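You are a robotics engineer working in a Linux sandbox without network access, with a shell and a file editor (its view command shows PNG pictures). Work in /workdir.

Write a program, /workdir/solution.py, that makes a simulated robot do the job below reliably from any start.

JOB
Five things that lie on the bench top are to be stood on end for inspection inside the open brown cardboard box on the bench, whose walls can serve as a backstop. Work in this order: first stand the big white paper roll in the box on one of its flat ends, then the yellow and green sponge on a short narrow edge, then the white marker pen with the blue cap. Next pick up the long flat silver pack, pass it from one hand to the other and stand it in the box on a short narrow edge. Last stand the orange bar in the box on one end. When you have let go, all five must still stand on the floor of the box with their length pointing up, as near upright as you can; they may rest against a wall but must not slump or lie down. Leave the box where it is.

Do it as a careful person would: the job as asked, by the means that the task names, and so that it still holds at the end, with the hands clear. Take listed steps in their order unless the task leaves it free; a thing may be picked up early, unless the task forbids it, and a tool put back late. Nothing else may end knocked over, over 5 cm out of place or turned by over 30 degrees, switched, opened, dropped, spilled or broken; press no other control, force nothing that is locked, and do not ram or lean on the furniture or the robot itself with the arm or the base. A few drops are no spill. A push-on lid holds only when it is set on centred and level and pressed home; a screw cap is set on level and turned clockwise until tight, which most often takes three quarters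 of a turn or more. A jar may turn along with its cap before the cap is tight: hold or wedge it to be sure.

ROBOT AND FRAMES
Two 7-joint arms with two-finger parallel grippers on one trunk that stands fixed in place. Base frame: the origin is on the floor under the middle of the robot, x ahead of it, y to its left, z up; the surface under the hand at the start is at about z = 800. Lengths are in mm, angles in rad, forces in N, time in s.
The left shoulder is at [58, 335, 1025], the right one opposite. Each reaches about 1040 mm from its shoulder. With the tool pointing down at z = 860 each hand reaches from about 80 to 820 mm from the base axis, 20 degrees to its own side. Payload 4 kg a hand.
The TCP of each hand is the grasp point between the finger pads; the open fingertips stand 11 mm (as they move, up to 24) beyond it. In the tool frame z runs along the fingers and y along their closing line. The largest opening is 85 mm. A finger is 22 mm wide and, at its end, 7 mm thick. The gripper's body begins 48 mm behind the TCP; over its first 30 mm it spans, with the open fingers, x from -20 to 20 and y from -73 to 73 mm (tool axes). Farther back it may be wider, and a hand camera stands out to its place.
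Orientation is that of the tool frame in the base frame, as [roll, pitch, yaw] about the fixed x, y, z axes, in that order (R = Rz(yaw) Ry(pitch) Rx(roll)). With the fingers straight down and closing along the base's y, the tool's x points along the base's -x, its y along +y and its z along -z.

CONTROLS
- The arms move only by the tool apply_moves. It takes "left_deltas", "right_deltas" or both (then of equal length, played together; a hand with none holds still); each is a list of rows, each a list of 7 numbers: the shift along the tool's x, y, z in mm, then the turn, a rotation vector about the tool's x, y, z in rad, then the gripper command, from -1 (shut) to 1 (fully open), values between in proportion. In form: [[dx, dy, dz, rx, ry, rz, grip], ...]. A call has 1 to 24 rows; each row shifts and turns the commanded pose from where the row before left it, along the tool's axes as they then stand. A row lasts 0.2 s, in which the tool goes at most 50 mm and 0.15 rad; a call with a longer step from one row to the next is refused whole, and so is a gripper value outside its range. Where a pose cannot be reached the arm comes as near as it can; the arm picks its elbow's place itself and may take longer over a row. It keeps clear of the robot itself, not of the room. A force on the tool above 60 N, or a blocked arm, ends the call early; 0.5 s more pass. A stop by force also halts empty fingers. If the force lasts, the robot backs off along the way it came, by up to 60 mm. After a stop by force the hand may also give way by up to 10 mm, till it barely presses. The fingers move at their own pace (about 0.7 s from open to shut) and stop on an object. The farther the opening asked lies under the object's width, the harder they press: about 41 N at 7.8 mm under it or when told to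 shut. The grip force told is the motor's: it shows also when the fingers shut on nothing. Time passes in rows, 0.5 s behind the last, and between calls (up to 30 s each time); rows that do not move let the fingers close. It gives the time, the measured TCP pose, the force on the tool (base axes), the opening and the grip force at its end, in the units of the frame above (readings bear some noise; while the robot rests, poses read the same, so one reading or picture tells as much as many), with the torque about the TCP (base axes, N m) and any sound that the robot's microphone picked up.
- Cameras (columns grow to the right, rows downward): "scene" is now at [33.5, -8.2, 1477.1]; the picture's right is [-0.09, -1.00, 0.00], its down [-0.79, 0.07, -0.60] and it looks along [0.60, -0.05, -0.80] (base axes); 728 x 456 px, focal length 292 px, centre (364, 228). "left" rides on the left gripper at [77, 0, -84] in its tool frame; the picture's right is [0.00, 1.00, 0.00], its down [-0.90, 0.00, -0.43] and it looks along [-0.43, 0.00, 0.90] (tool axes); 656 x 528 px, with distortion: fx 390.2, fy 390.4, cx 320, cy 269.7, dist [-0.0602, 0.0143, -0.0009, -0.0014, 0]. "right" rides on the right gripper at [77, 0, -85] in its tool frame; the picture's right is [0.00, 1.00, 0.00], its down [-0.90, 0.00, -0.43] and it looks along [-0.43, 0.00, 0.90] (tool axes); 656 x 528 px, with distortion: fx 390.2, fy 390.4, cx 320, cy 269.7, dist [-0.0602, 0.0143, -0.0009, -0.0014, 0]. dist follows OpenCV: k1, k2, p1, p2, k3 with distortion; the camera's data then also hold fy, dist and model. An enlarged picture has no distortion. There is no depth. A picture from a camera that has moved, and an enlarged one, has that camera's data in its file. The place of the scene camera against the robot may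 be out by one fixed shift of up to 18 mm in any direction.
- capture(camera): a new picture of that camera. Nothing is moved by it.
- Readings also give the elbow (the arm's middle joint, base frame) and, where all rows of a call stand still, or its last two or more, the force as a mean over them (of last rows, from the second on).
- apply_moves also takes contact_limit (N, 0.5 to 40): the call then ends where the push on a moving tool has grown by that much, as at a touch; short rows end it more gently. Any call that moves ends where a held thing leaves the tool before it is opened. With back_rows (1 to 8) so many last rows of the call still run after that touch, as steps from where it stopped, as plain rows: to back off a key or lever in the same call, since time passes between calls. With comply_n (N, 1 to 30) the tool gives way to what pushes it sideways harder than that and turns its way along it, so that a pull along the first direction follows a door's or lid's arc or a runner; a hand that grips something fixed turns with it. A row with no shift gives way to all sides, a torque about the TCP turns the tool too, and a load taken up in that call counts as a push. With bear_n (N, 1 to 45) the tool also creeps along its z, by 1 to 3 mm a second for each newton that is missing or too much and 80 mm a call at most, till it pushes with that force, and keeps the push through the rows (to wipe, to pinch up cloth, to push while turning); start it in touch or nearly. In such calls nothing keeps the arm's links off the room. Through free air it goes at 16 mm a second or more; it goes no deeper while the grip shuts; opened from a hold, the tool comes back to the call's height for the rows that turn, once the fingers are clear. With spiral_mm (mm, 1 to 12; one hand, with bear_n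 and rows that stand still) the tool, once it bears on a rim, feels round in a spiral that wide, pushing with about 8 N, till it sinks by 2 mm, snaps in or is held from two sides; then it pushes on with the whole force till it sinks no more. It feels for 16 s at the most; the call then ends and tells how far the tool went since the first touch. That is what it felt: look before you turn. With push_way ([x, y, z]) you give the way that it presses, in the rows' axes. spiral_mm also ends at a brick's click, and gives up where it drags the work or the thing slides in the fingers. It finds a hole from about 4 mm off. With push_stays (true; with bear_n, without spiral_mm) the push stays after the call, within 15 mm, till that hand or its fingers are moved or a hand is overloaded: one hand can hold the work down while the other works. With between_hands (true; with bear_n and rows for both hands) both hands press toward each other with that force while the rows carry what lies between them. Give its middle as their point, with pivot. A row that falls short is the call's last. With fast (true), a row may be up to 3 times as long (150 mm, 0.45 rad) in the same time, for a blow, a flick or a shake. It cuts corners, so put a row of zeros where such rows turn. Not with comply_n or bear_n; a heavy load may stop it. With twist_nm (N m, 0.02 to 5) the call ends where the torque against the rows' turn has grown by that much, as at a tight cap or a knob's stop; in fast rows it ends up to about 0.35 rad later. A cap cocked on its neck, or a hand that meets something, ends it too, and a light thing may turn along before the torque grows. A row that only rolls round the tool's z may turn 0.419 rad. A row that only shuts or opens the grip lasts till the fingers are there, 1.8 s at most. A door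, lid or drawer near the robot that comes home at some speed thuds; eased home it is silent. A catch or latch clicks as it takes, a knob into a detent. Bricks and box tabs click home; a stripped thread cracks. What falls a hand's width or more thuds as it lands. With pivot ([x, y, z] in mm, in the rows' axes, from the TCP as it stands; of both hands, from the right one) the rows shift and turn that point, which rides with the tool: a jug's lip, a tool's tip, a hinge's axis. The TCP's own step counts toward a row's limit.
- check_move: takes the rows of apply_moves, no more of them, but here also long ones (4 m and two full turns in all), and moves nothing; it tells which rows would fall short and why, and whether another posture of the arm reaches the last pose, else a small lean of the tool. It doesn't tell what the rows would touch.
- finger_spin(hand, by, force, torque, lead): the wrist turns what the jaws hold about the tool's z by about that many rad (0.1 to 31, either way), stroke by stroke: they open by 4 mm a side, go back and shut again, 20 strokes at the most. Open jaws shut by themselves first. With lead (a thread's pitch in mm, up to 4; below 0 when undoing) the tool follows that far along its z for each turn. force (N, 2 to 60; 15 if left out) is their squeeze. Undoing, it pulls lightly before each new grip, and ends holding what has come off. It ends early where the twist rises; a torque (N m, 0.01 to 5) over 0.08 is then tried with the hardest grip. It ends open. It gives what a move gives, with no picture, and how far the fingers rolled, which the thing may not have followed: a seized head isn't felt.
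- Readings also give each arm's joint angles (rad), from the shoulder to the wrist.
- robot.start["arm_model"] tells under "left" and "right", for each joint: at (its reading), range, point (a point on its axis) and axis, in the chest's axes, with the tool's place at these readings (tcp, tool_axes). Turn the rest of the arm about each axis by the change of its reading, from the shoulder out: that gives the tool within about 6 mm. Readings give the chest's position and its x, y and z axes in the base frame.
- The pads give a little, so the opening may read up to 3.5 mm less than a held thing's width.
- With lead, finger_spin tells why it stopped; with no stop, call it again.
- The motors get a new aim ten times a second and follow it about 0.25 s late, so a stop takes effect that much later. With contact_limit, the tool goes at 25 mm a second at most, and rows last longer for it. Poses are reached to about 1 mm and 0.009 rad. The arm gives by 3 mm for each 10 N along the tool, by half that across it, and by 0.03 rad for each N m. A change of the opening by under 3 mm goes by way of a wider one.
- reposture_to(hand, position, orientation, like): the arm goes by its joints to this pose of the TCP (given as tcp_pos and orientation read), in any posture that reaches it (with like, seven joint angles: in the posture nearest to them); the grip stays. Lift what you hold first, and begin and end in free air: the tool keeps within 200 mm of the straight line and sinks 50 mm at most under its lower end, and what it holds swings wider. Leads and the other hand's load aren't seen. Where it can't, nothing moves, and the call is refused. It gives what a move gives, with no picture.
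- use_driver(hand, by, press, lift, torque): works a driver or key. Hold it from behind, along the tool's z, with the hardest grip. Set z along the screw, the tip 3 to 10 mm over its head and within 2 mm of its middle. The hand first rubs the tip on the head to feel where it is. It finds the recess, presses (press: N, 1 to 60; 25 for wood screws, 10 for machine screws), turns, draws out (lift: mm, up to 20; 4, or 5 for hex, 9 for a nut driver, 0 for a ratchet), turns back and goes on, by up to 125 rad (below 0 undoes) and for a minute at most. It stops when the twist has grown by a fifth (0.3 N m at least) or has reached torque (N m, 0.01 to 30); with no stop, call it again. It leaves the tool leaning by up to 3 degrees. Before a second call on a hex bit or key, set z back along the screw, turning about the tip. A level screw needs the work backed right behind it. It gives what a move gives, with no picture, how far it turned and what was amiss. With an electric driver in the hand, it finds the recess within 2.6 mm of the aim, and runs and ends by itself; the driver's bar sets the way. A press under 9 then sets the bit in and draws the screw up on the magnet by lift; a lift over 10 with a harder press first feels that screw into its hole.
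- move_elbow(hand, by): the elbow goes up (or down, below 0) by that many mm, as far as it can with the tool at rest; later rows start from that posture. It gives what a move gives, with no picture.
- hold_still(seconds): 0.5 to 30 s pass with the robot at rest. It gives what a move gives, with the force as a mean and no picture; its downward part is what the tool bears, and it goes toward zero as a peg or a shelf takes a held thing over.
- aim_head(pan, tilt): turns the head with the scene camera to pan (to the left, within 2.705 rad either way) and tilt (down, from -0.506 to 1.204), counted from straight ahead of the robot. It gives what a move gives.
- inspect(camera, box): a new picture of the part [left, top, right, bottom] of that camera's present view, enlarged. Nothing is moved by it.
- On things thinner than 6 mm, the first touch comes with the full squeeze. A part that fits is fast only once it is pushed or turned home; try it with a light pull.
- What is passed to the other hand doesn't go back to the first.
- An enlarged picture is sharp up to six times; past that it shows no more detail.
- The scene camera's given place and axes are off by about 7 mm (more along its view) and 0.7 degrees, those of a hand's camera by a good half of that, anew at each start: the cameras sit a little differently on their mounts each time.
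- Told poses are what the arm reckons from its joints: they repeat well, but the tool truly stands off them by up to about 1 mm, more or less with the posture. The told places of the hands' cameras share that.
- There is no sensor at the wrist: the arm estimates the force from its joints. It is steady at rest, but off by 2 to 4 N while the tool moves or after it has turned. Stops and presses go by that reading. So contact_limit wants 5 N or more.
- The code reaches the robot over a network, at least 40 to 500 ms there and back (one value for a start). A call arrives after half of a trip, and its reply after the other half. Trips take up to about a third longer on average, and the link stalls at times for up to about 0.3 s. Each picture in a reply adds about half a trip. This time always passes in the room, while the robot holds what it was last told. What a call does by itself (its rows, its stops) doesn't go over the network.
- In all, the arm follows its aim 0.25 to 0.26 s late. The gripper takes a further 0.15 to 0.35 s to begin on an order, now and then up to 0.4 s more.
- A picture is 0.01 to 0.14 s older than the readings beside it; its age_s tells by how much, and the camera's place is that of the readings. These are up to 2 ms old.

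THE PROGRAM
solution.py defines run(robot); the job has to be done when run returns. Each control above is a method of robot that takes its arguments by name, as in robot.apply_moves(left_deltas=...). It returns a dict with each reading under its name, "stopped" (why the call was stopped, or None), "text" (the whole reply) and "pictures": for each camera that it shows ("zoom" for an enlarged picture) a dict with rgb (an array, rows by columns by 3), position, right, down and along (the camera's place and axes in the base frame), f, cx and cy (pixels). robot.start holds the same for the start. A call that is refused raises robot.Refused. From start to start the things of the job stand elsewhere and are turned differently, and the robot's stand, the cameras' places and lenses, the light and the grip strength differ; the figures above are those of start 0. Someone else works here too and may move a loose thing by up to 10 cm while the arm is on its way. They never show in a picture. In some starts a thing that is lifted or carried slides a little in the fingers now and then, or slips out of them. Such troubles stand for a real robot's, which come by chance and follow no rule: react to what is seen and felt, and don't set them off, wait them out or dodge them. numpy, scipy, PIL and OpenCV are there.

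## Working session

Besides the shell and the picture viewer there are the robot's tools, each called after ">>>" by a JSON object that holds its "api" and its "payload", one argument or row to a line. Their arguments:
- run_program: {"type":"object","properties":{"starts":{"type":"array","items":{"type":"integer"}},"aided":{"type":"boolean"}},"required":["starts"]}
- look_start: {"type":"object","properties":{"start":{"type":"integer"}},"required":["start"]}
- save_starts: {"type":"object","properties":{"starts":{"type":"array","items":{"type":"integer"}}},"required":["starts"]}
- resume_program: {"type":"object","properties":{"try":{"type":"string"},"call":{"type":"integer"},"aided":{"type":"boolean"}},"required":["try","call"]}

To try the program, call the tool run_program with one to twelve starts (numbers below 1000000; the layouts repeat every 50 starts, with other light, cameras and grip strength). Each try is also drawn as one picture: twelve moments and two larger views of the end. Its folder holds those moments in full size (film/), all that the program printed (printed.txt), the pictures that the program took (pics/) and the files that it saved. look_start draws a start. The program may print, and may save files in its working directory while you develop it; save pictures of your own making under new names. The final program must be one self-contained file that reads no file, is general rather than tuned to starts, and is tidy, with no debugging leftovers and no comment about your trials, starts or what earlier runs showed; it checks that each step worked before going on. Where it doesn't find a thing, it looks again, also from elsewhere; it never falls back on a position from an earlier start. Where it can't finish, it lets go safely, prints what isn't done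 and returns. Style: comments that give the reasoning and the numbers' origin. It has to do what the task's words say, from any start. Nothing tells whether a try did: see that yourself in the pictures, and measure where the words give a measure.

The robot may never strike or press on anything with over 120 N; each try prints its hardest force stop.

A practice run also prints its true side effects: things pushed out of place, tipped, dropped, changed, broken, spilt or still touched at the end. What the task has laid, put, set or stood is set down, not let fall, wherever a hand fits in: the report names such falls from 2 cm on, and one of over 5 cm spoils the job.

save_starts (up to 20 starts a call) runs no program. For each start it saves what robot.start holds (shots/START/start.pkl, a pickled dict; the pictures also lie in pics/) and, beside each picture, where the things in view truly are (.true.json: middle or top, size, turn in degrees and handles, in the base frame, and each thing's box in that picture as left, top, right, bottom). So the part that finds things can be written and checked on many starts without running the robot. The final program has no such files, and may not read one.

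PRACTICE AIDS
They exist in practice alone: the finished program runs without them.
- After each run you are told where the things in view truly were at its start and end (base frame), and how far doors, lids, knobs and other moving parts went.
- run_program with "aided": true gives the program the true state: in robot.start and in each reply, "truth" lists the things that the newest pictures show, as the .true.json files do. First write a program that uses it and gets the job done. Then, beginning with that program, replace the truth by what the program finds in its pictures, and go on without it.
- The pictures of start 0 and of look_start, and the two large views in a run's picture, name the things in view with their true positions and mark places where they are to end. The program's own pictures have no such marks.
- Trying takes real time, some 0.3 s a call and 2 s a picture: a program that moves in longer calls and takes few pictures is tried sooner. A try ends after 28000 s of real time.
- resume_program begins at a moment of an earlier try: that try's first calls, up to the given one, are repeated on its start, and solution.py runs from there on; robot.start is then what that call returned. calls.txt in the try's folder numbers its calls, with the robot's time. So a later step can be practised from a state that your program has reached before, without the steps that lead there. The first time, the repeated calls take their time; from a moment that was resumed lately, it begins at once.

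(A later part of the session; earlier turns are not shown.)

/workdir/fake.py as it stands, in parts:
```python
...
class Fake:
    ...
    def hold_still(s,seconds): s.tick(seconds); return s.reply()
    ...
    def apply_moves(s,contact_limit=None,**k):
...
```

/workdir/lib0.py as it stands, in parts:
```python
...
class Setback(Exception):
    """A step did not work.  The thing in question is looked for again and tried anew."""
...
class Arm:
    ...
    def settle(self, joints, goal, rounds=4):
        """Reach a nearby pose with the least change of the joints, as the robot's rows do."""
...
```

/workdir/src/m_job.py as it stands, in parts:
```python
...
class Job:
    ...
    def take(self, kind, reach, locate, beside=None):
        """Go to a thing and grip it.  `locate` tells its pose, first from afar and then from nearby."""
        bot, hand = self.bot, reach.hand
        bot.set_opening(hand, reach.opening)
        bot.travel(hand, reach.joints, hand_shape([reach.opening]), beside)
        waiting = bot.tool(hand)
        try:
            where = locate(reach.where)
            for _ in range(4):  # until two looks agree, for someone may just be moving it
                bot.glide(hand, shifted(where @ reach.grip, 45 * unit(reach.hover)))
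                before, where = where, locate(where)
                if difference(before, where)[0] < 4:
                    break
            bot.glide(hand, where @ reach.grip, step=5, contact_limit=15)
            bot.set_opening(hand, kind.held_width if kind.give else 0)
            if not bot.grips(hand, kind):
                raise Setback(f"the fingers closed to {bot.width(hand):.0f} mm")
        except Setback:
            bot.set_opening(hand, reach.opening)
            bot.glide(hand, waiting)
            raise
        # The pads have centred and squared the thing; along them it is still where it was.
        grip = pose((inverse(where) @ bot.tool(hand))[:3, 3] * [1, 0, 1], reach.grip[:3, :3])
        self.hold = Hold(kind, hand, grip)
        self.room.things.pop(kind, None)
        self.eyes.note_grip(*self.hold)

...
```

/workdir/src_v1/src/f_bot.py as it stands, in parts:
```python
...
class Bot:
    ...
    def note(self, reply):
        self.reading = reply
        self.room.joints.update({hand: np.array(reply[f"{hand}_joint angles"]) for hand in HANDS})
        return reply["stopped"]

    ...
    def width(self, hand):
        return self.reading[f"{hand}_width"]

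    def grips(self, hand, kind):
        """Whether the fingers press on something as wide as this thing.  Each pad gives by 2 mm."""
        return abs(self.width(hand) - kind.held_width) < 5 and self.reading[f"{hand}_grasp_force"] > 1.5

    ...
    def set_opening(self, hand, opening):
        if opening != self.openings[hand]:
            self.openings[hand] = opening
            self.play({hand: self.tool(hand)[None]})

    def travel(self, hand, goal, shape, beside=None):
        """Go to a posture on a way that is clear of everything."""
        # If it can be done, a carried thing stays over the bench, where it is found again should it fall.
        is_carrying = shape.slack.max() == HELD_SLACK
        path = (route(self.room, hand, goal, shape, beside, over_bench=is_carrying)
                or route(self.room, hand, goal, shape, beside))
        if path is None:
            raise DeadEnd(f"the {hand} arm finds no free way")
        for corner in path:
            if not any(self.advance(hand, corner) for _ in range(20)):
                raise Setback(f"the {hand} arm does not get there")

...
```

>>> {"api": "run_program", "payload": {
  "starts": [105,108,109,110,111,114,115,118,119,120,121,122]
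}}

```text
start 105: the program ran to its end; ended at 437 s after 200 calls; force stops 0; side effects: none; picture: runs/026_start105/film.png
truly, at the start (base frame, mm): till roll middle [415.0, 363.0, 833.0], turned 97.0 degrees; sponge middle [305.0, 48.0, 816.0]; marker pen middle [476.0, -78.0, 809.0], turned 22.0 degrees; dried fish pack middle [420.0, -200.0, 810.0], turned -90.0 degrees; crisp bar middle [420.0, -400.0, 814.0], turned -90.0 degrees; back carton flap middle [650.0, -66.0, 904.0], turned to 11.9 degrees (shut 0.0, open 270.0); left carton flap middle [743.0, -295.0, 904.0], turned to 12.0 degrees (shut 0.0, open 270.0)
truly, at the end (base frame, mm): till roll middle [839.0, -161.0, 844.0], turned 156.0 degrees; sponge middle [907.0, -3.0, 851.0]; marker pen middle [870.0, -256.0, 871.0], turned -44.0 degrees; dried fish pack middle [919.0, -94.0, 887.0], turned -106.0 degrees; crisp bar middle [819.0, 50.0, 866.0], turned -15.0 degrees
truly, parts that move: back carton flap turns from 0 (shut) to 270 (open) degrees: 11.9 at the start, 11.9 to 11.9 on the way, 11.9 at the end; left carton flap turns from 0 (shut) to 270 (open) degrees: 12 at the start, 12 to 12.1 on the way, 12.1 at the end; top bench drawer slides from 0 (shut) to 455 (open) mm: 0 at the start, 0 to 0 on the way, 0 at the end; second bench drawer slides from 0 (shut) to 455 (open) mm: 0 at the start, 0 to 0 on the way, 0 at the end; right carton flap turns from 0 (shut) to 270 (open) degrees: 12 at the start, 12 to 12.1 on the way, 12.1 at the end; front carton flap turns from 0 (shut) to 270 (open) degrees: 11.9 at the start, 11.9 to 11.9 on the way, 11.9 at the end; bars key slides from 0 (shut) to 3 (open) mm: -0 at the start, -0 to -0 on the way, -0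 at the end; bags key slides from 0 (shut) to 3 (open) mm: -0 at the start, -0 to -0 on the way, -0 at the end
All five stand in the carton.

start 108: the program ran to its end; ended at 546 s after 246 calls; force stops 0; side effects: none; picture: runs/026_start108/film.png
truly, at the start (base frame, mm): till roll middle [494.0, 424.0, 833.0], turned 122.0 degrees; sponge middle [440.0, 289.0, 816.0]; marker pen middle [488.0, 72.0, 809.0], turned 106.0 degrees; dried fish pack middle [470.0, -150.0, 810.0], turned -90.0 degrees; crisp bar middle [470.0, -350.0, 814.0], turned -90.0 degrees; back carton flap middle [728.0, -89.0, 904.0], turned to 11.9 degrees (shut 0.0, open 270.0); left carton flap middle [731.0, -335.0, 904.0], turned to 12.0 degrees (shut 0.0, open 270.0)
truly, at the end (base frame, mm): till roll middle [958.0, -144.0, 844.0], turned -179.0 degrees; sponge middle [845.0, -122.0, 851.0]; marker pen middle [933.0, -222.0, 871.0], turned -13.0 degrees; dried fish pack middle [920.0, -33.0, 887.0], turned -37.0 degrees; crisp bar middle [887.0, -314.0, 866.0], turned -127.0 degrees
truly, parts that move: back carton flap turns from 0 (shut) to 270 (open) degrees: 11.9 at the start, 11.9 to 11.9 on the way, 11.9 at the end; left carton flap turns from 0 (shut) to 270 (open) degrees: 12 at the start, 12 to 12.1 on the way, 12.1 at the end; top bench drawer slides from 0 (shut) to 455 (open) mm: 0 at the start, 0 to 0 on the way, 0 at the end; second bench drawer slides from 0 (shut) to 455 (open) mm: 0 at the start, 0 to 0 on the way, 0 at the end; right carton flap turns from 0 (shut) to 270 (open) degrees: 12 at the start, 12 to 12.1 on the way, 12.1 at the end; third bench drawer slides from 0 (shut) to 455 (open) mm: 0 at the start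, 0 to 0 on the way, 0 at the end; bars key slides from 0 (shut) to 3 (open) mm: -0 at the start, -0 to -0 on the way, -0 at the end; front carton flap turns from 0 (shut) to 270 (open) degrees: 11.9 at the start, 11.9 to 11.9 on the way, 11.9 at the end
All five stand in the carton.

start 109: the program ran to its end; ended at 539 s after 239 calls; force stops 0; side effects: none; picture: runs/026_start109/film.png
truly, at the start (base frame, mm): till roll middle [601.0, 395.0, 833.0], turned -110.0 degrees; sponge middle [414.0, 126.0, 816.0]; marker pen middle [639.0, 87.0, 809.0], turned 124.0 degrees; dried fish pack middle [520.0, -150.0, 810.0], turned -90.0 degrees; crisp bar middle [520.0, -350.0, 814.0], turned -90.0 degrees; front carton flap middle [744.0, -41.0, 904.0], turned to 11.9 degrees (shut 0.0, open 270.0); top bench drawer middle [640.0, 104.0, 686.0], slid to 0.0 (shut 0.0, open 455.0); left carton flap middle [908.0, 143.0, 904.0], turned to 12.0 degrees (shut 0.0, open 270.0)
truly, at the end (base frame, mm): till roll middle [982.0, -46.0, 844.0], turned 11.0 degrees; sponge middle [904.0, -71.0, 851.0]; marker pen middle [998.0, 47.0, 871.0], turned 17.0 degrees; dried fish pack middle [919.0, 95.0, 887.0], turned -34.0 degrees; crisp bar middle [1000.0, -143.0, 866.0], turned 86.0 degrees
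truly, parts that move: front carton flap turns from 0 (shut) to 270 (open) degrees: 11.9 at the start, 11.9 to 11.9 on the way, 11.9 at the end; top bench drawer slides from 0 (shut) to 455 (open) mm: 0 at the start, 0 to 0 on the way, 0 at the end; left carton flap turns from 0 (shut) to 270 (open) degrees: 12 at the start, 12 to 12.1 on the way, 12.1 at the end; right carton flap turns from 0 (shut) to 270 (open) degrees: 12 at the start, 12 to 12.1 on the way, 12.1 at the end; second bench drawer slides from 0 (shut) to 455 (open) mm: 0 at the start, 0 to 0 on the way, 0 at the end; back carton flap turns from 0 (shut) to 270 (open) degrees: 11.9 at the start, 11.9 to 11.9 on the way, 11.9 at the end; bars key slides from 0 (shut) to 3 (open) mm: -0 at the start, -0 to -0 on the way, -0 at the end; bags key slides from 0 (shut) to 3 (open) mm: -0 at the start, -0 to -0 on the way, -0 at the end
All five stand in the carton.

start 110: the program ran to its end; ended at 461 s after 209 calls; force stops 0; side effects: none; picture: runs/026_start110/film.png
truly, at the start (base frame, mm): till roll middle [525.0, 351.0, 833.0], turned -42.0 degrees; sponge middle [548.0, 219.0, 816.0]; marker pen middle [497.0, 34.0, 809.0], turned -29.0 degrees; dried fish pack middle [520.0, -150.0, 810.0], turned -90.0 degrees; crisp bar middle [520.0, -350.0, 814.0], turned -90.0 degrees; left carton flap middle [686.0, 140.0, 904.0], turned to 12.0 degrees (shut 0.0, open 270.0)
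truly, at the end (base frame, mm): till roll middle [1005.0, 98.0, 844.0], turned 1.0 degrees; stock carton top [879.0, 108.0, 804.0], turned -9.0 degrees; sponge middle [902.0, 54.0, 851.0]; marker pen middle [954.0, 167.0, 871.0], turned 14.0 degrees; dried fish pack middle [818.0, 12.0, 887.0], turned 20.0 degrees; crisp bar middle [875.0, 218.0, 866.0], turned 141.0 degrees
truly, parts that move: left carton flap turns from 0 (shut) to 270 (open) degrees: 12 at the start, 12 to 12.1 on the way, 12.1 at the end; back carton flap turns from 0 (shut) to 270 (open) degrees: 11.9 at the start, 11.9 to 11.9 on the way, 11.9 at the end; top bench drawer slides from 0 (shut) to 455 (open) mm: 0 at the start, 0 to 0 on the way, 0 at the end; front carton flap turns from 0 (shut) to 270 (open) degrees: 11.9 at the start, 11.9 to 11.9 on the way, 11.9 at the end; second bench drawer slides from 0 (shut) to 455 (open) mm: 0 at the start, 0 to 0 on the way, 0 at the end; right carton flap turns from 0 (shut) to 270 (open) degrees: 12 at the start, 12 to 12.1 on the way, 12.1 at the end; third bench drawer slides from 0 (shut) to 455 (open) mm: 0 at the start, 0 to 0 on the way, 0 at the end; bars key slides from 0 (shut) to 3 (open) mm: -0 at the start, -0 to -0 on the way, -0 at the end
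All five stand in the carton.

start 111: the program ran to its end; ended at 514 s after 227 calls; force stops 0; side effects: none; picture: runs/026_start111/film.png
truly, at the start (base frame, mm): till roll middle [463.0, 349.0, 833.0], turned -79.0 degrees; sponge middle [494.0, 219.0, 816.0]; marker pen middle [429.0, 51.0, 809.0], turned -85.0 degrees; dried fish pack middle [520.0, -150.0, 810.0], turned -90.0 degrees; crisp bar middle [520.0, -350.0, 814.0], turned -90.0 degrees; back carton flap middle [776.0, -145.0, 904.0], turned to 11.9 degrees (shut 0.0, open 270.0)
truly, at the end (base frame, mm): till roll middle [1010.0, -178.0, 844.0], turned 2.0 degrees; sponge middle [933.0, -201.0, 851.0]; marker pen middle [1043.0, -104.0, 871.0], turned 7.0 degrees; dried fish pack middle [959.0, -20.0, 887.0], turned -37.0 degrees; crisp bar middle [1018.0, -288.0, 866.0], turned 67.0 degrees
truly, parts that move: back carton flap turns from 0 (shut) to 270 (open) degrees: 11.9 at the start, 11.9 to 11.9 on the way, 11.9 at the end; top bench drawer slides from 0 (shut) to 455 (open) mm: 0 at the start, 0 to 0 on the way, 0 at the end; second bench drawer slides from 0 (shut) to 455 (open) mm: 0 at the start, 0 to 0 on the way, 0 at the end; right carton flap turns from 0 (shut) to 270 (open) degrees: 12 at the start, 12 to 12.1 on the way, 12.1 at the end; front carton flap turns from 0 (shut) to 270 (open) degrees: 11.9 at the start, 11.9 to 11.9 on the way, 11.9 at the end; left carton flap turns from 0 (shut) to 270 (open) degrees: 12 at the start, 12 to 12.1 on the way, 12.1 at the end; bars key slides from 0 (shut) to 3 (open) mm: -0 at the start, -0 to -0 on the way, -0 at the end; bags key slides from 0 (shut) to 3 (open) mm: -0 at the start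, -0 to -0 on the way, -0 at the end
All five stand in the carton.

start 114: the program ran to its end; ended at 451 s after 217 calls; force stops 0; side effects: none; picture: runs/026_start114/film.png
truly, at the start (base frame, mm): till roll middle [408.0, 497.0, 833.0], turned -79.0 degrees; sponge middle [444.0, 290.0, 816.0]; marker pen middle [523.0, 101.0, 809.0], turned 158.0 degrees; dried fish pack middle [470.0, -100.0, 810.0], turned -90.0 degrees; crisp bar middle [470.0, -300.0, 814.0], turned -90.0 degrees; right carton flap middle [738.0, -206.0, 904.0], turned to 12.0 degrees (shut 0.0, open 270.0); front carton flap middle [721.0, 40.0, 904.0], turned to 11.9 degrees (shut 0.0, open 270.0)
truly, at the end (base frame, mm): till roll middle [919.0, -93.0, 844.0], turned -26.0 degrees; sponge middle [795.0, -75.0, 851.0]; marker pen middle [969.0, 64.0, 871.0], turned 28.0 degrees; dried fish pack middle [896.0, -179.0, 887.0], turned -124.0 degrees; crisp bar middle [901.0, 110.0, 866.0], turned -34.0 degrees
truly, parts that move: right carton flap turns from 0 (shut) to 270 (open) degrees: 12 at the start, 12 to 12.1 on the way, 12.1 at the end; front carton flap turns from 0 (shut) to 270 (open) degrees: 11.9 at the start, 11.9 to 11.9 on the way, 11.9 at the end; top bench drawer slides from 0 (shut) to 455 (open) mm: 0 at the start, 0 to 0 on the way, 0 at the end; left carton flap turns from 0 (shut) to 270 (open) degrees: 12 at the start, 12 to 12.1 on the way, 12.1 at the end; back carton flap turns from 0 (shut) to 270 (open) degrees: 11.9 at the start, 11.9 to 11.9 on the way, 11.9 at the end; bars key slides from 0 (shut) to 3 (open) mm: -0 at the start, -0 to -0 on the way, -0 at the end; bags key slides from 0 (shut) to 3 (open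) mm: -0 at the start, -0 to -0 on the way, -0 at the end; crackers key slides from 0 (shut) to 3 (open) mm: -0 at the start, -0 to -0 on the way, -0 at the end
All five stand in the carton.

start 115: the program ran to its end; ended at 469 s after 219 calls; force stops 0; side effects: none; picture: runs/026_start115/film.png
truly, at the start (base frame, mm): till roll middle [524.0, 454.0, 833.0], turned -145.0 degrees; sponge middle [356.0, 476.0, 816.0]; marker pen middle [346.0, 201.0, 809.0], turned 81.0 degrees; dried fish pack middle [420.0, -100.0, 810.0], turned -90.0 degrees; crisp bar middle [420.0, -300.0, 814.0], turned -90.0 degrees; back carton flap middle [647.0, -185.0, 904.0], turned to 11.9 degrees (shut 0.0, open 270.0); tomato snack bag middle [800.0, 400.0, 821.0], turned -90.0 degrees; right carton flap middle [817.0, -6.0, 904.0], turned to 12.0 degrees (shut 0.0, open 270.0); stock carton middle [797.0, -200.0, 885.0], turned 84.0 degrees
truly, at the end (base frame, mm): till roll middle [869.0, -237.0, 844.0], turned 61.0 degrees; sponge middle [864.0, -61.0, 851.0]; marker pen middle [851.0, -346.0, 871.0], turned -52.0 degrees; dried fish pack middle [919.0, -148.0, 887.0], turned -96.0 degrees; crisp bar middle [773.0, -39.0, 866.0], turned -6.0 degrees
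truly, parts that move: back carton flap turns from 0 (shut) to 270 (open) degrees: 11.9 at the start, 11.9 to 11.9 on the way, 11.9 at the end; right carton flap turns from 0 (shut) to 270 (open) degrees: 12 at the start, 12 to 12.1 on the way, 12.1 at the end; top bench drawer slides from 0 (shut) to 455 (open) mm: 0 at the start, 0 to 0 on the way, 0 at the end; second bench drawer slides from 0 (shut) to 455 (open) mm: 0 at the start, 0 to 0 on the way, 0 at the end; front carton flap turns from 0 (shut) to 270 (open) degrees: 11.9 at the start, 11.9 to 11.9 on the way, 11.9 at the end; left carton flap turns from 0 (shut) to 270 (open) degrees: 12 at the start, 12 to 12.1 on the way, 12.1 at the end; bars key slides from 0 (shut) to 3 (open) mm: -0 at the start, -0 to -0 on the way, -0 at the end; bags key slides from 0 (shut) to 3 (open) mm: -0 at the start, -0 to -0 on the way, -0 at the end
All five stand in the carton.

start 118: the program ran to its end; ended at 427 s after 206 calls; force stops 0; side effects: none; picture: runs/026_start118/film.png
truly, at the start (base frame, mm): till roll middle [380.0, 235.0, 833.0], turned 55.0 degrees; sponge middle [555.0, -4.0, 816.0]; marker pen middle [455.0, 119.0, 809.0], turned -10.0 degrees; dried fish pack middle [470.0, -200.0, 810.0], turned -90.0 degrees; crisp bar middle [470.0, -400.0, 814.0], turned -90.0 degrees; left carton flap middle [691.0, 62.0, 904.0], turned to 12.0 degrees (shut 0.0, open 270.0); front carton flap middle [765.0, -173.0, 904.0], turned to 11.9 degrees (shut 0.0, open 270.0); top bench drawer middle [590.0, 54.0, 686.0], slid to 0.0 (shut 0.0, open 455.0)
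truly, at the end (base frame, mm): till roll middle [953.0, -41.0, 844.0], turned -156.0 degrees; stock carton top [851.0, -50.0, 804.0], turned -35.0 degrees; sponge middle [843.0, -106.0, 851.0]; marker pen middle [913.0, 41.0, 871.0], turned 35.0 degrees; dried fish pack middle [969.0, -152.0, 887.0], turned -111.0 degrees; crisp bar middle [827.0, 100.0, 866.0], turned -20.0 degrees
truly, parts that move: left carton flap turns from 0 (shut) to 270 (open) degrees: 12 at the start, 12 to 12.1 on the way, 12.1 at the end; front carton flap turns from 0 (shut) to 270 (open) degrees: 11.9 at the start, 11.9 to 11.9 on the way, 11.9 at the end; top bench drawer slides from 0 (shut) to 455 (open) mm: 0 at the start, 0 to 0 on the way, 0 at the end; second bench drawer slides from 0 (shut) to 455 (open) mm: 0 at the start, 0 to 0 on the way, 0 at the end; back carton flap turns from 0 (shut) to 270 (open) degrees: 11.9 at the start, 11.9 to 11.9 on the way, 11.9 at the end; right carton flap turns from 0 (shut) to 270 (open) degrees: 12 at the start, 12 to 12.1 on the way, 12.1 at the end; bars key slides from 0 (shut) to 3 (open) mm: -0 at the start, -0 to -0 on the way, -0 at the end; bags key slides from 0 (shut) to 3 (open) mm: -0 at the start, -0 to -0 on the way, -0 at the end
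All five stand in the carton.

start 119: the program ran to its end; ended at 445 s after 205 calls; force stops 0; side effects: none; picture: runs/026_start119/film.png
truly, at the start (base frame, mm): till roll middle [421.0, 261.0, 833.0], turned -5.0 degrees; sponge middle [301.0, 69.0, 816.0]; marker pen middle [504.0, 180.0, 809.0], turned -83.0 degrees; dried fish pack middle [420.0, -200.0, 810.0], turned -90.0 degrees; crisp bar middle [420.0, -400.0, 814.0], turned -90.0 degrees; back carton flap middle [649.0, -24.0, 904.0], turned to 11.9 degrees (shut 0.0, open 270.0); left carton flap middle [817.0, -205.0, 904.0], turned to 12.0 degrees (shut 0.0, open 270.0); bars key middle [642.0, -569.0, 880.0], slid to -0.0 (shut 0.0, open 3.0); right carton flap middle [781.0, 184.0, 904.0], turned to 12.0 degrees (shut 0.0, open 270.0); bags key middle [642.0, -618.0, 880.0], slid to -0.0 (shut 0.0, open 3.0)
truly, at the end (base frame, mm): till roll middle [877.0, -137.0, 844.0], turned -42.0 degrees; sponge middle [895.0, 87.0, 851.0]; marker pen middle [803.0, 100.0, 871.0], turned 79.0 degrees; dried fish pack middle [799.0, -166.0, 887.0], turned 20.0 degrees; crisp bar middle [914.0, -24.0, 866.0], turned -85.0 degrees
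truly, parts that move: back carton flap turns from 0 (shut) to 270 (open) degrees: 11.9 at the start, 11.9 to 11.9 on the way, 11.9 at the end; left carton flap turns from 0 (shut) to 270 (open) degrees: 12 at the start, 12 to 12.1 on the way, 12.1 at the end; bars key slides from 0 (shut) to 3 (open) mm: -0 at the start, -0 to -0 on the way, -0 at the end; right carton flap turns from 0 (shut) to 270 (open) degrees: 12 at the start, 12 to 12.1 on the way, 12.1 at the end; bags key slides from 0 (shut) to 3 (open) mm: -0 at the start, -0 to -0 on the way, -0 at the end; top bench drawer slides from 0 (shut) to 455 (open) mm: 0 at the start, 0 to 0 on the way, 0 at the end; second bench drawer slides from 0 (shut) to 455 (open) mm: 0 at the start, 0 to 0 on the way, 0 at the end; front carton flap turns from 0 (shut) to 270 (open) degrees: 11.9 at the start, 11.9 to 11.9 on the way, 11.9 at the end
All five stand in the carton.

start 120: the program ran to its end; ended at 524 s after 248 calls; force stops 0; side effects: none; picture: runs/026_start120/film.png
truly, at the start (base frame, mm): till roll middle [370.0, 230.0, 833.0], turned 2.0 degrees; sponge middle [419.0, 366.0, 816.0]; marker pen middle [458.0, 78.0, 809.0], turned -93.0 degrees; dried fish pack middle [470.0, -150.0, 810.0], turned -90.0 degrees; crisp bar middle [470.0, -350.0, 814.0], turned -90.0 degrees; front carton flap middle [737.0, -4.0, 904.0], turned to 11.9 degrees (shut 0.0, open 270.0)
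truly, at the end (base frame, mm): till roll middle [950.0, -45.0, 844.0], turned -179.0 degrees; sponge middle [875.0, -34.0, 851.0]; marker pen middle [1002.0, -6.0, 871.0], turned -25.0 degrees; dried fish pack middle [934.0, 101.0, 887.0], turned -44.0 degrees; crisp bar middle [972.0, -151.0, 866.0], turned -105.0 degrees
truly, parts that move: front carton flap turns from 0 (shut) to 270 (open) degrees: 11.9 at the start, 11.9 to 11.9 on the way, 11.9 at the end; right carton flap turns from 0 (shut) to 270 (open) degrees: 12 at the start, 12 to 12.1 on the way, 12.1 at the end; top bench drawer slides from 0 (shut) to 455 (open) mm: 0 at the start, 0 to 0 on the way, 0 at the end; second bench drawer slides from 0 (shut) to 455 (open) mm: 0 at the start, 0 to 0 on the way, 0 at the end; left carton flap turns from 0 (shut) to 270 (open) degrees: 12 at the start, 12 to 12.1 on the way, 12.1 at the end; back carton flap turns from 0 (shut) to 270 (open) degrees: 11.9 at the start, 11.9 to 11.9 on the way, 11.9 at the end; bars key slides from 0 (shut) to 3 (open) mm: -0 at the start, -0 to -0 on the way, -0 at the end; bags key slides from 0 (shut) to 3 (open) mm: -0 at the start, -0 to -0 on the way, -0 at the end
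sponge: the fingers closed to 38 mm
All five stand in the carton.

start 121: the program ran to its end; ended at 442 s after 201 calls; force stops 0; side effects: none; picture: runs/026_start121/film.png
truly, at the start (base frame, mm): till roll middle [517.0, 407.0, 833.0], turned -94.0 degrees; sponge middle [453.0, 259.0, 816.0]; marker pen middle [380.0, -33.0, 809.0], turned 81.0 degrees; dried fish pack middle [420.0, -150.0, 810.0], turned -90.0 degrees; crisp bar middle [420.0, -350.0, 814.0], turned -90.0 degrees; back carton flap middle [642.0, -175.0, 904.0], turned to 11.9 degrees (shut 0.0, open 270.0); right carton flap middle [655.0, 71.0, 904.0], turned to 12.0 degrees (shut 0.0, open 270.0); stock carton middle [766.0, -90.0, 885.0], turned 124.0 degrees; bars key middle [642.0, -519.0, 880.0], slid to -0.0 (shut 0.0, open 3.0); left carton flap middle [877.0, -251.0, 904.0], turned to 12.0 degrees (shut 0.0, open 270.0); bags key middle [642.0, -568.0, 880.0], slid to -0.0 (shut 0.0, open 3.0)
truly, at the end (base frame, mm): till roll middle [810.0, -61.0, 844.0], turned 29.0 degrees; stock carton top [766.0, -90.0, 804.0], turned 124.0 degrees; sponge middle [836.0, -219.0, 851.0]; marker pen middle [722.0, -175.0, 871.0], turned -86.0 degrees; dried fish pack middle [909.0, -94.0, 887.0], turned -56.0 degrees; crisp bar middle [796.0, 59.0, 866.0], turned -41.0 degrees
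truly, parts that move: back carton flap turns from 0 (shut) to 270 (open) degrees: 11.9 at the start, 11.9 to 11.9 on the way, 11.9 at the end; right carton flap turns from 0 (shut) to 270 (open) degrees: 12 at the start, 12 to 12.1 on the way, 12.1 at the end; bars key slides from 0 (shut) to 3 (open) mm: -0 at the start, -0 to -0 on the way, -0 at the end; left carton flap turns from 0 (shut) to 270 (open) degrees: 12 at the start, 12 to 12.1 on the way, 12.1 at the end; bags key slides from 0 (shut) to 3 (open) mm: -0 at the start, -0 to -0 on the way, -0 at the end; top bench drawer slides from 0 (shut) to 455 (open) mm: 0 at the start, 0 to 0 on the way, 0 at the end; second bench drawer slides from 0 (shut) to 455 (open) mm: 0 at the start, 0 to 0 on the way, 0 at the end; front carton flap turns from 0 (shut) to 270 (open) degrees: 11.9 at the start, 11.9 to 11.9 on the way, 11.9 at the end
All five stand in the carton.

start 122: the program ran to its end; ended at 659 s after 264 calls; force stops 0; side effects: none; picture: runs/026_start122/film.png
truly, at the start (base frame, mm): till roll middle [499.0, 417.0, 833.0], turned 73.0 degrees; sponge middle [588.0, 261.0, 816.0]; marker pen middle [562.0, 44.0, 809.0], turned 9.0 degrees; dried fish pack middle [520.0, -100.0, 810.0], turned -90.0 degrees; crisp bar middle [520.0, -300.0, 814.0], turned -90.0 degrees; left carton flap middle [725.0, -34.0, 904.0], turned to 12.0 degrees (shut 0.0, open 270.0); top bench drawer middle [640.0, 154.0, 686.0], slid to 0.0 (shut 0.0, open 455.0)
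truly, at the end (base frame, mm): till roll middle [960.0, -90.0, 844.0], turned -146.0 degrees; sponge middle [884.0, -109.0, 851.0]; marker pen middle [962.0, -7.0, 871.0], turned 30.0 degrees; dried fish pack middle [1046.0, -177.0, 887.0], turned -96.0 degrees; crisp bar middle [899.0, 16.0, 866.0], turned 144.0 degrees
truly, parts that move: left carton flap turns from 0 (shut) to 270 (open) degrees: 12 at the start, 12 to 12.1 on the way, 12.1 at the end; top bench drawer slides from 0 (shut) to 455 (open) mm: 0 at the start, 0 to 0 on the way, 0 at the end; front carton flap turns from 0 (shut) to 270 (open) degrees: 11.9 at the start, 11.9 to 11.9 on the way, 11.9 at the end; second bench drawer slides from 0 (shut) to 455 (open) mm: 0 at the start, 0 to 0 on the way, 0 at the end; back carton flap turns from 0 (shut) to 270 (open) degrees: 11.9 at the start, 11.9 to 11.9 on the way, 11.9 at the end; right carton flap turns from 0 (shut) to 270 (open) degrees: 12 at the start, 12 to 12.1 on the way, 12.1 at the end; bars key slides from 0 (shut) to 3 (open) mm: -0 at the start, -0 to -0 on the way, -0 at the end; bags key slides from 0 (shut) to 3 (open) mm: -0 at the start, -0 to -0 on the way, -0 at the end
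silver pack: its spot in the carton is out of reach
All five stand in the carton.
```

```bash
cd /workdir; awk '{printf "%s:%s:%s ", $1,$2,substr($4,1,3)}' runs/026_start120/calls.txt | cut -c450-1300; echo; ls runs/026_start120/pics/*.png | xargs -n1 basename | sed -n 20,50p | tr '\n' ' '; grep -c ' OK ' mc_c.txt; grep FAIL mc_c.txt; sed -n 1,200p src/b_arm.py | sed -n '1,/^class Arm/p'
```

```text
ns 40:85.8:app 41:85.9:cap 42:90.0:app 43:90.1:cap 44:95.1:app 45:95.2:cap 46:98.0:app 47:99.8:app 48:101.7:app 49:101.8:cap 50:106.3:rep 51:108.8:rep 52:108.9:ins 53:109.7:ins 54:114.3:ins 55:117.7:app 56:120.7:rep 57:123.7:rep 58:126.8:rep 59:126.8:cap 60:130.0:app 61:130.1:cap 62:134.4:app 63:136.3:app 64:138.0:app 65:139.6:app 66:141.8:rep 67:143.9:rep 68:144.0:ins 69:144.8:ins 70:150.8:ins 71:155.9:rep 72:158.0:rep 73:158.1:cap 74:161.1:app 75:161.2:cap 76:166.3:app 77:168.5:app 78:168.6:cap 79:171.1:app 80:171.2:cap 81:188.0:rep 82:190.8:rep 83:193.5:rep 84:196.3:rep 85:196.4:cap 86:201.9:app 87:202.0:cap 88:205.4:app 89:205.5:cap 90:208.1:app 91:209.9:app 92:212.6:rep 93:215.5:rep 94:215.6:ins 95:216.2:ins 96:222.9:ins 97:226.7:app 98:229.1:rep 99:231.5:rep 100:231.6:cap 101:234.7:app 102:234.8:cap 103:239.8:app 104:241.2:app 105:24

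038_right.png 040_right.png 047_right.png 048_zoom.png 051_right.png 053_right.png 056_right.png 061_right.png 065_zoom.png 066_zoom.png 067_zoom.png 074_left.png 076_left.png 085_zoom.png 086_zoom.png 087_zoom.png 091_left.png 094_left.png 097_left.png 100_left.png 106_left.png 109_left.png 111_left.png 117_zoom.png 118_zoom.png 119_zoom.png 124_right.png 126_right.png 130_right.png 132_right.png 135_right.png 100
# ------------------------------------------------------------------------------------------
# The arms: kinematics and outline
# ------------------------------------------------------------------------------------------

FULL_OPENING = 85.0
JOINT_MARGIN = 0.12  # nearer to a joint's end the robot swings its elbow to get away from it
MAX_STRETCH = 729.0  # shoulder to wrist; the straight arm measures 735 and cannot be steered


def fingertip_reach(opening):
    """How far the fingertips stand beyond the TCP.

    The fingers swing on 57 mm links; the other numbers fit the given 11 mm (open) and 24 mm.
    """
    return np.sqrt(57.15 ** 2 - (opening / 2 - 5.8) ** 2) - 32.8


def finger_balls(opening):
    """Points (x, y, z, radius 0) on the edges of both fingers, in the tool frame."""
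    points = [(x, side * (opening / 2 + y), fingertip_reach(opening) - back, 0)
              for back, thickness in ((0, 7), (13, 10), (26, 13), (38, 13))
              for x, y, side in itertools.product((-11, 11), (0, thickness), (-1, 1))]
    return np.array(points, float)


def hand_balls(opening):
    """Balls (x, y, z, radius) that cover the hand behind its fingers, measured from pictures."""
    half, tip = opening / 2, fingertip_reach(opening)
    crank = (55 + opening / 9, -67 - opening * 0.3)
    balls = []
    for side, share in itertools.product((-1, 1), (0, 1 / 3, 2 / 3, 1)):
        y, z = (1 - share) * np.array([half + 22, tip - 48]) + share * np.array(crank)
        balls += [(x, side * y, z, 10) for x in (-5, 5)]  # outer links
        y, z = (1 - share) * np.array([half + 7, tip - 42]) + share * np.array([13, -77])
        balls += [(x, side * y, z, 8) for x in (-13, 13)]  # inner links
    balls += [(0, y, z, 17) for y, z in ((0, -64), (-24, -86), (24, -86))]  # palm
    balls += [(0, 0, z, 40) for z in range(-135, -250, -16)]  # flange and wrist tube
    balls += [(x, y, -112, 10) for x, y in 29 * turn(Z, np.arange(8) * 45 * DEG)[:, :2, 0]]
    balls += [(-45, y, z, 10) for y in (-16, 0, 16) for z in (-91, -102, -113)]  # block below
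    balls += [(79, 0, -99, 22), (52, 0, -118, 10)]  # camera and its stalk
    balls += [(x, y, -152, 17) for x in (45, 62) for y in (-34, -11, 11, 34)]  # white housing
    return np.array(balls, float)


# A rough cover of the open hand, for keeping the arms apart and away from the robot's body.
ROUGH_HAND = np.array([(0, -38, -10, 30), (0, 38, -10, 30), (0, -42, -65, 38), (0, 42, -65, 38),
                       (-10, 0, -115, 52), (75, 0, -102, 28), (40, 0, -152, 58), (0, 0, -205, 45)], float)


class Arm:
```

View /workdir/runs/026_start120/film.png

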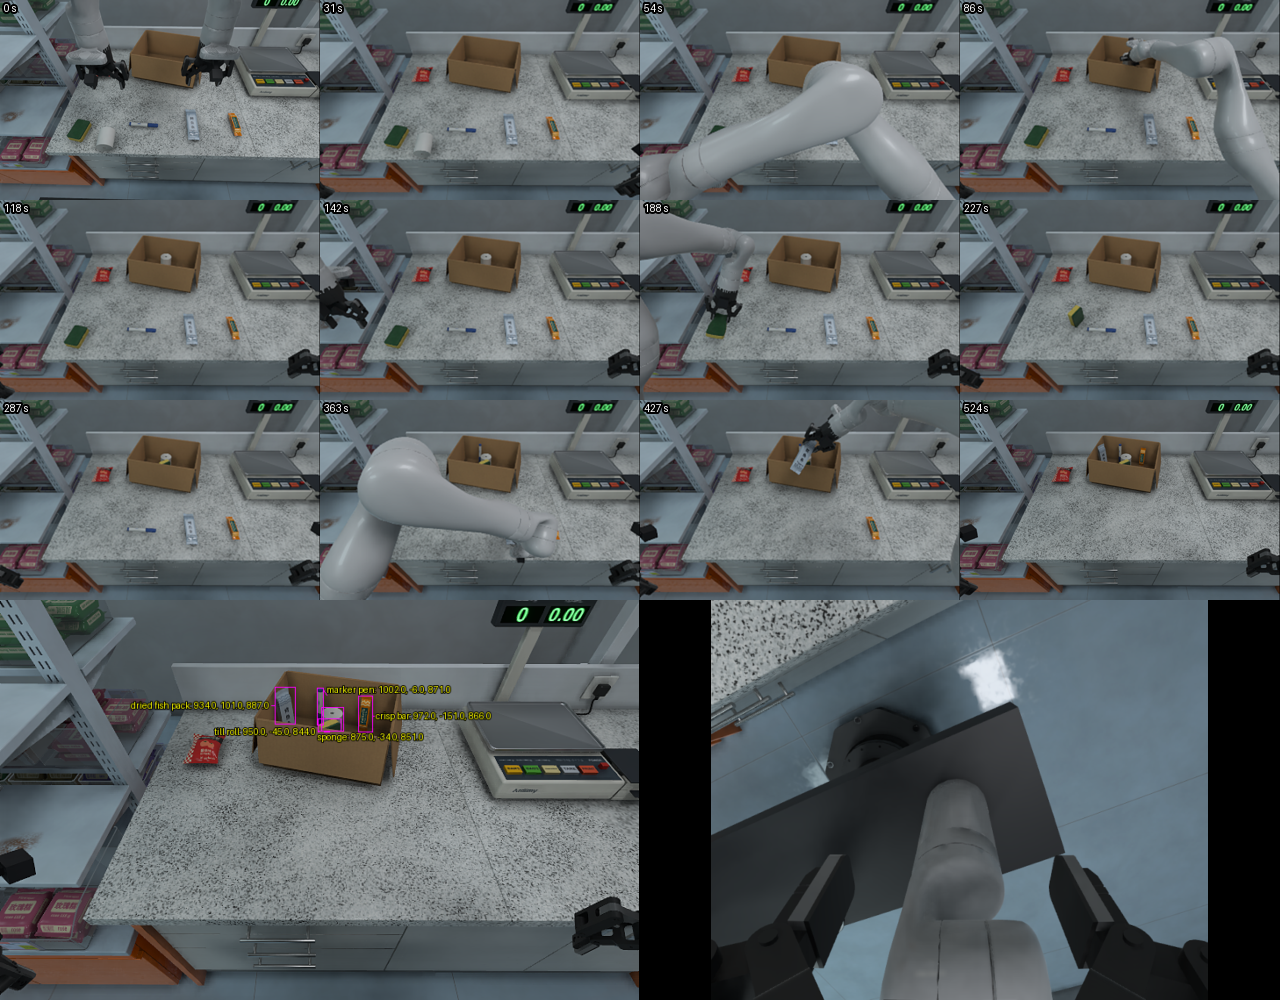

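```bash
cd /workdir && cp solution.py final_v2.py && grep -h "grip #.*sponge" runs/02[0-3]*/log.txt | awk '{print $7}' | sort -n | tr '\n' ' '; echo; grep -h "track #.*sponge" runs/02[0-3]*/log.txt | sed 's/.* w \([0-9.]*\).*/\1/' | sort -n | uniq -c | tr '\n' ' '
cat > solution.py <<'E'
def run(robot):
    s=robot.start
    def show(t,r): print(t,r['time_s'],r['left_width'],r['left_grasp_force'],r['left_force'],r['stopped'])
    show('start',s)
    g=2*45/85-1
    r=robot.apply_moves(left_deltas=[[0,0,0,0,0,0,g]]); show('shut',r); print(r['text'][:900])
    robot.capture(camera='left')
    for i in range(3): show('wait',robot.hold_still(seconds=1))
    robot.capture(camera='left')
E
```

```text
44.8 45.5 45.5 45.9 45.9 46.0 46.1 46.2 46.3 46.3 46.4 46.5 46.5 46.5 46.5 46.7 46.7 46.7 46.7 46.8 46.8 46.8 46.8 46.8 46.8 46.8 46.8 46.8 47.1 47.1 47.1 47.2 47.2 47.2 47.2 47.2 47.3 47.3 47.3 47.5 47.6 47.7 47.7 48.1 48.1 48.1 48.1 48.1 48.4 
      5 45.2       5 45.5       4 45.6       5 45.8      15 45.9      14 46.0       5 46.1       5 46.2      10 46.3      24 46.4      42 46.5       4 46.6      21 46.7      29 46.8       6 46.9       1 47.1      14 47.2       4 47.3       7 47.5       6 47.6       6 47.7       2 48.1 
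```

>>> {"api": "resume_program", "payload": {
  "try": "runs/026_start120",
  "call": 62
}}

```text
start 120: the program ran to its end; ended at 141 s after 6 calls; force stops 0; side effects: sponge is still touched; picture: runs/027_start120/film.png
truly, at the start (base frame, mm): till roll middle [370.0, 230.0, 833.0], turned 2.0 degrees; sponge middle [419.0, 366.0, 816.0]; marker pen middle [458.0, 78.0, 809.0], turned -93.0 degrees; dried fish pack middle [470.0, -150.0, 810.0], turned -90.0 degrees; crisp bar middle [470.0, -350.0, 814.0], turned -90.0 degrees; front carton flap middle [737.0, -4.0, 904.0], turned to 11.9 degrees (shut 0.0, open 270.0)
truly, at the end (base frame, mm): till roll middle [950.0, -45.0, 844.0], turned 172.0 degrees; sponge middle [418.0, 365.0, 816.0]; marker pen middle [458.0, 78.0, 809.0], turned -93.0 degrees; dried fish pack middle [470.0, -150.0, 810.0], turned -90.0 degrees; crisp bar middle [470.0, -350.0, 814.0], turned -90.0 degrees; second bench drawer middle [590.0, 104.0, 564.0], slid to 0.0 (shut 0.0, open 455.0); tomato snack bag middle [850.0, 350.0, 821.0], turned -90.0 degrees
truly, parts that move: front carton flap turns from 0 (shut) to 270 (open) degrees: 11.9 at the start, 11.9 to 11.9 on the way, 11.9 at the end; right carton flap turns from 0 (shut) to 270 (open) degrees: 12 at the start, 12 to 12 on the way, 12 at the end; second bench drawer slides from 0 (shut) to 455 (open) mm: 0 at the start, 0 to 0 on the way, 0 at the end; left carton flap turns from 0 (shut) to 270 (open) degrees: 12 at the start, 12 to 12 on the way, 12 at the end; back carton flap turns from 0 (shut) to 270 (open) degrees: 11.9 at the start, 11.9 to 11.9 on the way, 11.9 at the end; bars key slides from 0 (shut) to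 3 (open) mm: -0 at the start, -0 to -0 on the way, -0 at the end; bags key slides from 0 (shut) to 3 (open) mm: -0 at the start, -0 to -0 on the way, -0 at the end; crackers key slides from 0 (shut) to 3 (open) mm: -0 at the start, -0 to -0 on the way, -0 at the end
start 134.4 85.2 0.0 [0.7, 0.2, -0.5] None
shut 136.3 38.5 9.6 [1.9, -0.7, 4.8] None
time_s: 136.3
left_tcp_pos: [446.6, 359.0, 829.5]
left_orientation: [-3.139, 0.311, -0.201]
left_force: [1.9, -0.7, 4.8]
left_mean force: [1.34, -0.12, 2.43]
left_ft_torque: [0.01, 0.37, 0.0]
left_width: 38.5
left_grasp_force: 9.6
left_joint angles: [-0.026, 0.677, -0.003, 1.707, 0.08, 1.061, 0.175]
left_elbow: [322.9, 341.9, 1352.9]
right_tcp_pos: [170.4, -375.5, 1057.8]
right_orientation: [3.142, -0.002, -0.386]
right_force: [-2.0, 1.0, 0.6]
right_mean force: [-2.16, 0.75, 0.67]
right_ft_torque: [-0.42, -0.24, 0.18]
right_width: 80.0
right_grasp_force: 0.0
right_joint angles: [-0.382, -0.478, 0.009, 2.149, 0.003, 1.471, 0.003]
right_elbow: [-122.0, -262.9, 1397.9]
left joints allow a turn about the tool's z of: [3.84, -4.363]
chest position: [-0.1, 0.1, 1024.8]
chest axes: [[1.0, 0.0, 0.0001], [0.0, 1.0, 0.0001], [-0.0001, -0.0001, 1.0]]
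head pan, tilt: [0.0, 0.833]
wait 138.1 46.5 6.3 [3.3, -0.4, 2.6] None
wait 139.7 46.5 6.3 [2.9, -0.7, 2.6] None
wait 141.3 46.5 6.4 [2.9, -0.8, 2.6] None
```

```bash
cd /workdir && cp final_v2.py solution.py && ls -d runs/027* && ls runs/027*/pics
```

```text
runs/027_start120
082_left.json
082_left.png
086_left.json
086_left.png
```

```bash
cd /workdir && cat > solution.py <<'E'
def run(robot):
    s=robot.start
    def show(t,r): print(t,r['time_s'],r['left_width'],r['left_grasp_force'],r['stopped'])
    g=2*45/85-1
    for n in (3,1,3,1,3,3):
        show(f'shut {n}',robot.apply_moves(left_deltas=[[0,0,0,0,0,0,g]]*n))
        show('  open',robot.apply_moves(left_deltas=[[0,0,0,0,0,0,1]]*n))
E
```

```text
(no output)
```

>>> {"api": "resume_program", "payload": {
  "try": "runs/026_start120",
  "call": 62
}}

```text
start 120: the program ran to its end; ended at 158 s after 12 calls; force stops 0; side effects: none; picture: runs/028_start120/film.png
truly, at the start (base frame, mm): till roll middle [370.0, 230.0, 833.0], turned 2.0 degrees; sponge middle [419.0, 366.0, 816.0]; marker pen middle [458.0, 78.0, 809.0], turned -93.0 degrees; dried fish pack middle [470.0, -150.0, 810.0], turned -90.0 degrees; crisp bar middle [470.0, -350.0, 814.0], turned -90.0 degrees; front carton flap middle [737.0, -4.0, 904.0], turned to 11.9 degrees (shut 0.0, open 270.0)
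truly, at the end (base frame, mm): till roll middle [950.0, -45.0, 844.0], turned 172.0 degrees; sponge middle [413.0, 367.0, 816.0]; marker pen middle [458.0, 78.0, 809.0], turned -93.0 degrees; dried fish pack middle [470.0, -150.0, 810.0], turned -90.0 degrees; crisp bar middle [470.0, -350.0, 814.0], turned -90.0 degrees; second bench drawer middle [590.0, 104.0, 564.0], slid to 0.0 (shut 0.0, open 455.0); tomato snack bag middle [850.0, 350.0, 821.0], turned -90.0 degrees
truly, parts that move: front carton flap turns from 0 (shut) to 270 (open) degrees: 11.9 at the start, 11.9 to 11.9 on the way, 11.9 at the end; second bench drawer slides from 0 (shut) to 455 (open) mm: 0 at the start, 0 to 0 on the way, 0 at the end
shut 3 137.0 46.5 6.0 None
  open 138.6 85.2 0.1 None
shut 1 140.9 45.5 6.5 None
  open 142.3 85.2 0.0 None
shut 3 145.1 39.5 4.2 None
  open 146.7 85.2 0.1 None
shut 1 149.1 46.5 5.4 None
  open 150.5 85.2 0.0 None
shut 3 152.3 44.8 7.0 None
  open 154.1 84.8 0.0 None
shut 3 155.8 46.5 6.5 None
  open 157.7 85.2 0.0 None
```

```bash
cd /workdir && cp final_v2.py solution.py
```

```text
(no output)
```

```bash
cd /workdir && python3 - <<'E'
p='src/m_job.py'; s=open(p).read()
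old='''            bot.set_opening(hand, kind.held_width if kind.give else 0)
            if not bot.grips(hand, kind):
                raise Setback(f"the fingers closed to {bot.width(hand):.0f} mm")
'''
assert old in s
s=s.replace(old,'''            bot.close_on(hand, kind)
''')
open(p,'w').write(s)
p='src/f_bot.py'; s=open(p).read()
old='''    def travel(self, hand, goal, shape, beside=None):
'''
s=s.replace(old,'''    def close_on(self, hand, kind):
        """Grip a thing.  On a soft one the fingers can overshoot, so they get time to settle."""
        self.set_opening(hand, kind.held_width if kind.give else 0)
        for _ in range(3):
            if not self.grips(hand, kind):
                self.note(self.robot.hold_still(seconds=0.5))
        if not self.grips(hand, kind):
            raise Setback(f"the fingers closed to {self.width(hand):.0f} mm")

'''+old)
open(p,'w').write(s)
E
python3 build.py && python3 build.py final && cp solution.py final_v3.py && awk 'length>120' solution.py; python3 fake.py 20 && grep -n -i -E "\b(trial|trials|try [0-9]|start [0-9]|starts|earlier run|debug|todo|truth)\b|open\(|import os|pickle" solution.py
```

```text
20 OK sim 283s carry 113s cpu 25s calls 146 L60/68/68 stage:onge looks5 | All five stand in the carton. x1
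667:                trial = path[i].copy()
668:                trial[joint] += 0.5 * ((path[i - 1][joint] + path[i + 1][joint]) / 2 - trial[joint])
669:                if is_free(path[i - 1], trial) and is_free(trial, path[i + 1]):
670:                    path[i] = trial
689:# starts `setback` nearer to the robot than straight above.
1283:        def misses(trial):
1284:            frames = told @ small_move(trial.reshape(3, 6) * spreads)[owners]
1287:            return np.r_[(points[:, 0] - points[:, 1])[:, :2].ravel(), trial]
1289:        trial = (values / spreads).ravel()
1291:            trial = least_squares(misses, trial, loss=loss, f_scale=scale).x
1292:        values = trial.reshape(3, 6) * spreads
1404:        trials = mean + RANDOM.normal(size=(count, len(mean))) @ spread.T
1405:        scores = score(trials, width)
1406:        best = trials[np.argsort(-scores)[:30]]
1502:        def score(trials, width):
1503:            alike, edge, _ = self.rate(moves(trials), self.outline(moves(trials.mean(0)), 240), min(width, 14))
1504:            return alike + 2 * edge - pull(trials, spreads)  # colours bleed into shadows, so edges count double
1581:        def score(trials, width, thinning=1):
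1582:            seen = sampled(fields[width], view.project(carry(moves(trials), self.points[::thinning])))
1584:            turning = pull(trials[:, 3:], self.spreads[3:])
1585:            cost = pull(trials[:, :3], self.spreads[:3]) + np.minimum(turning, 0.015 + turning / 8)
1591:        trials = grid(np.arange(-12, 13, 2), [0], np.arange(-12, 13, 2), np.arange(-6, 6.1, 0.5) * self.spreads[3])
1592:        trials, starts = trials[np.argsort(-score(trials, 4, 4))], [np.zeros(4)]
1594:            trials = trials[np.linalg.norm((trials - starts[-1]) / self.spreads, axis=1) > 1]
1595:            starts.append(trials[0])
1596:        climbs = [climb(score, start, 0.35 * self.spreads, list(fields)) for start in starts]
```

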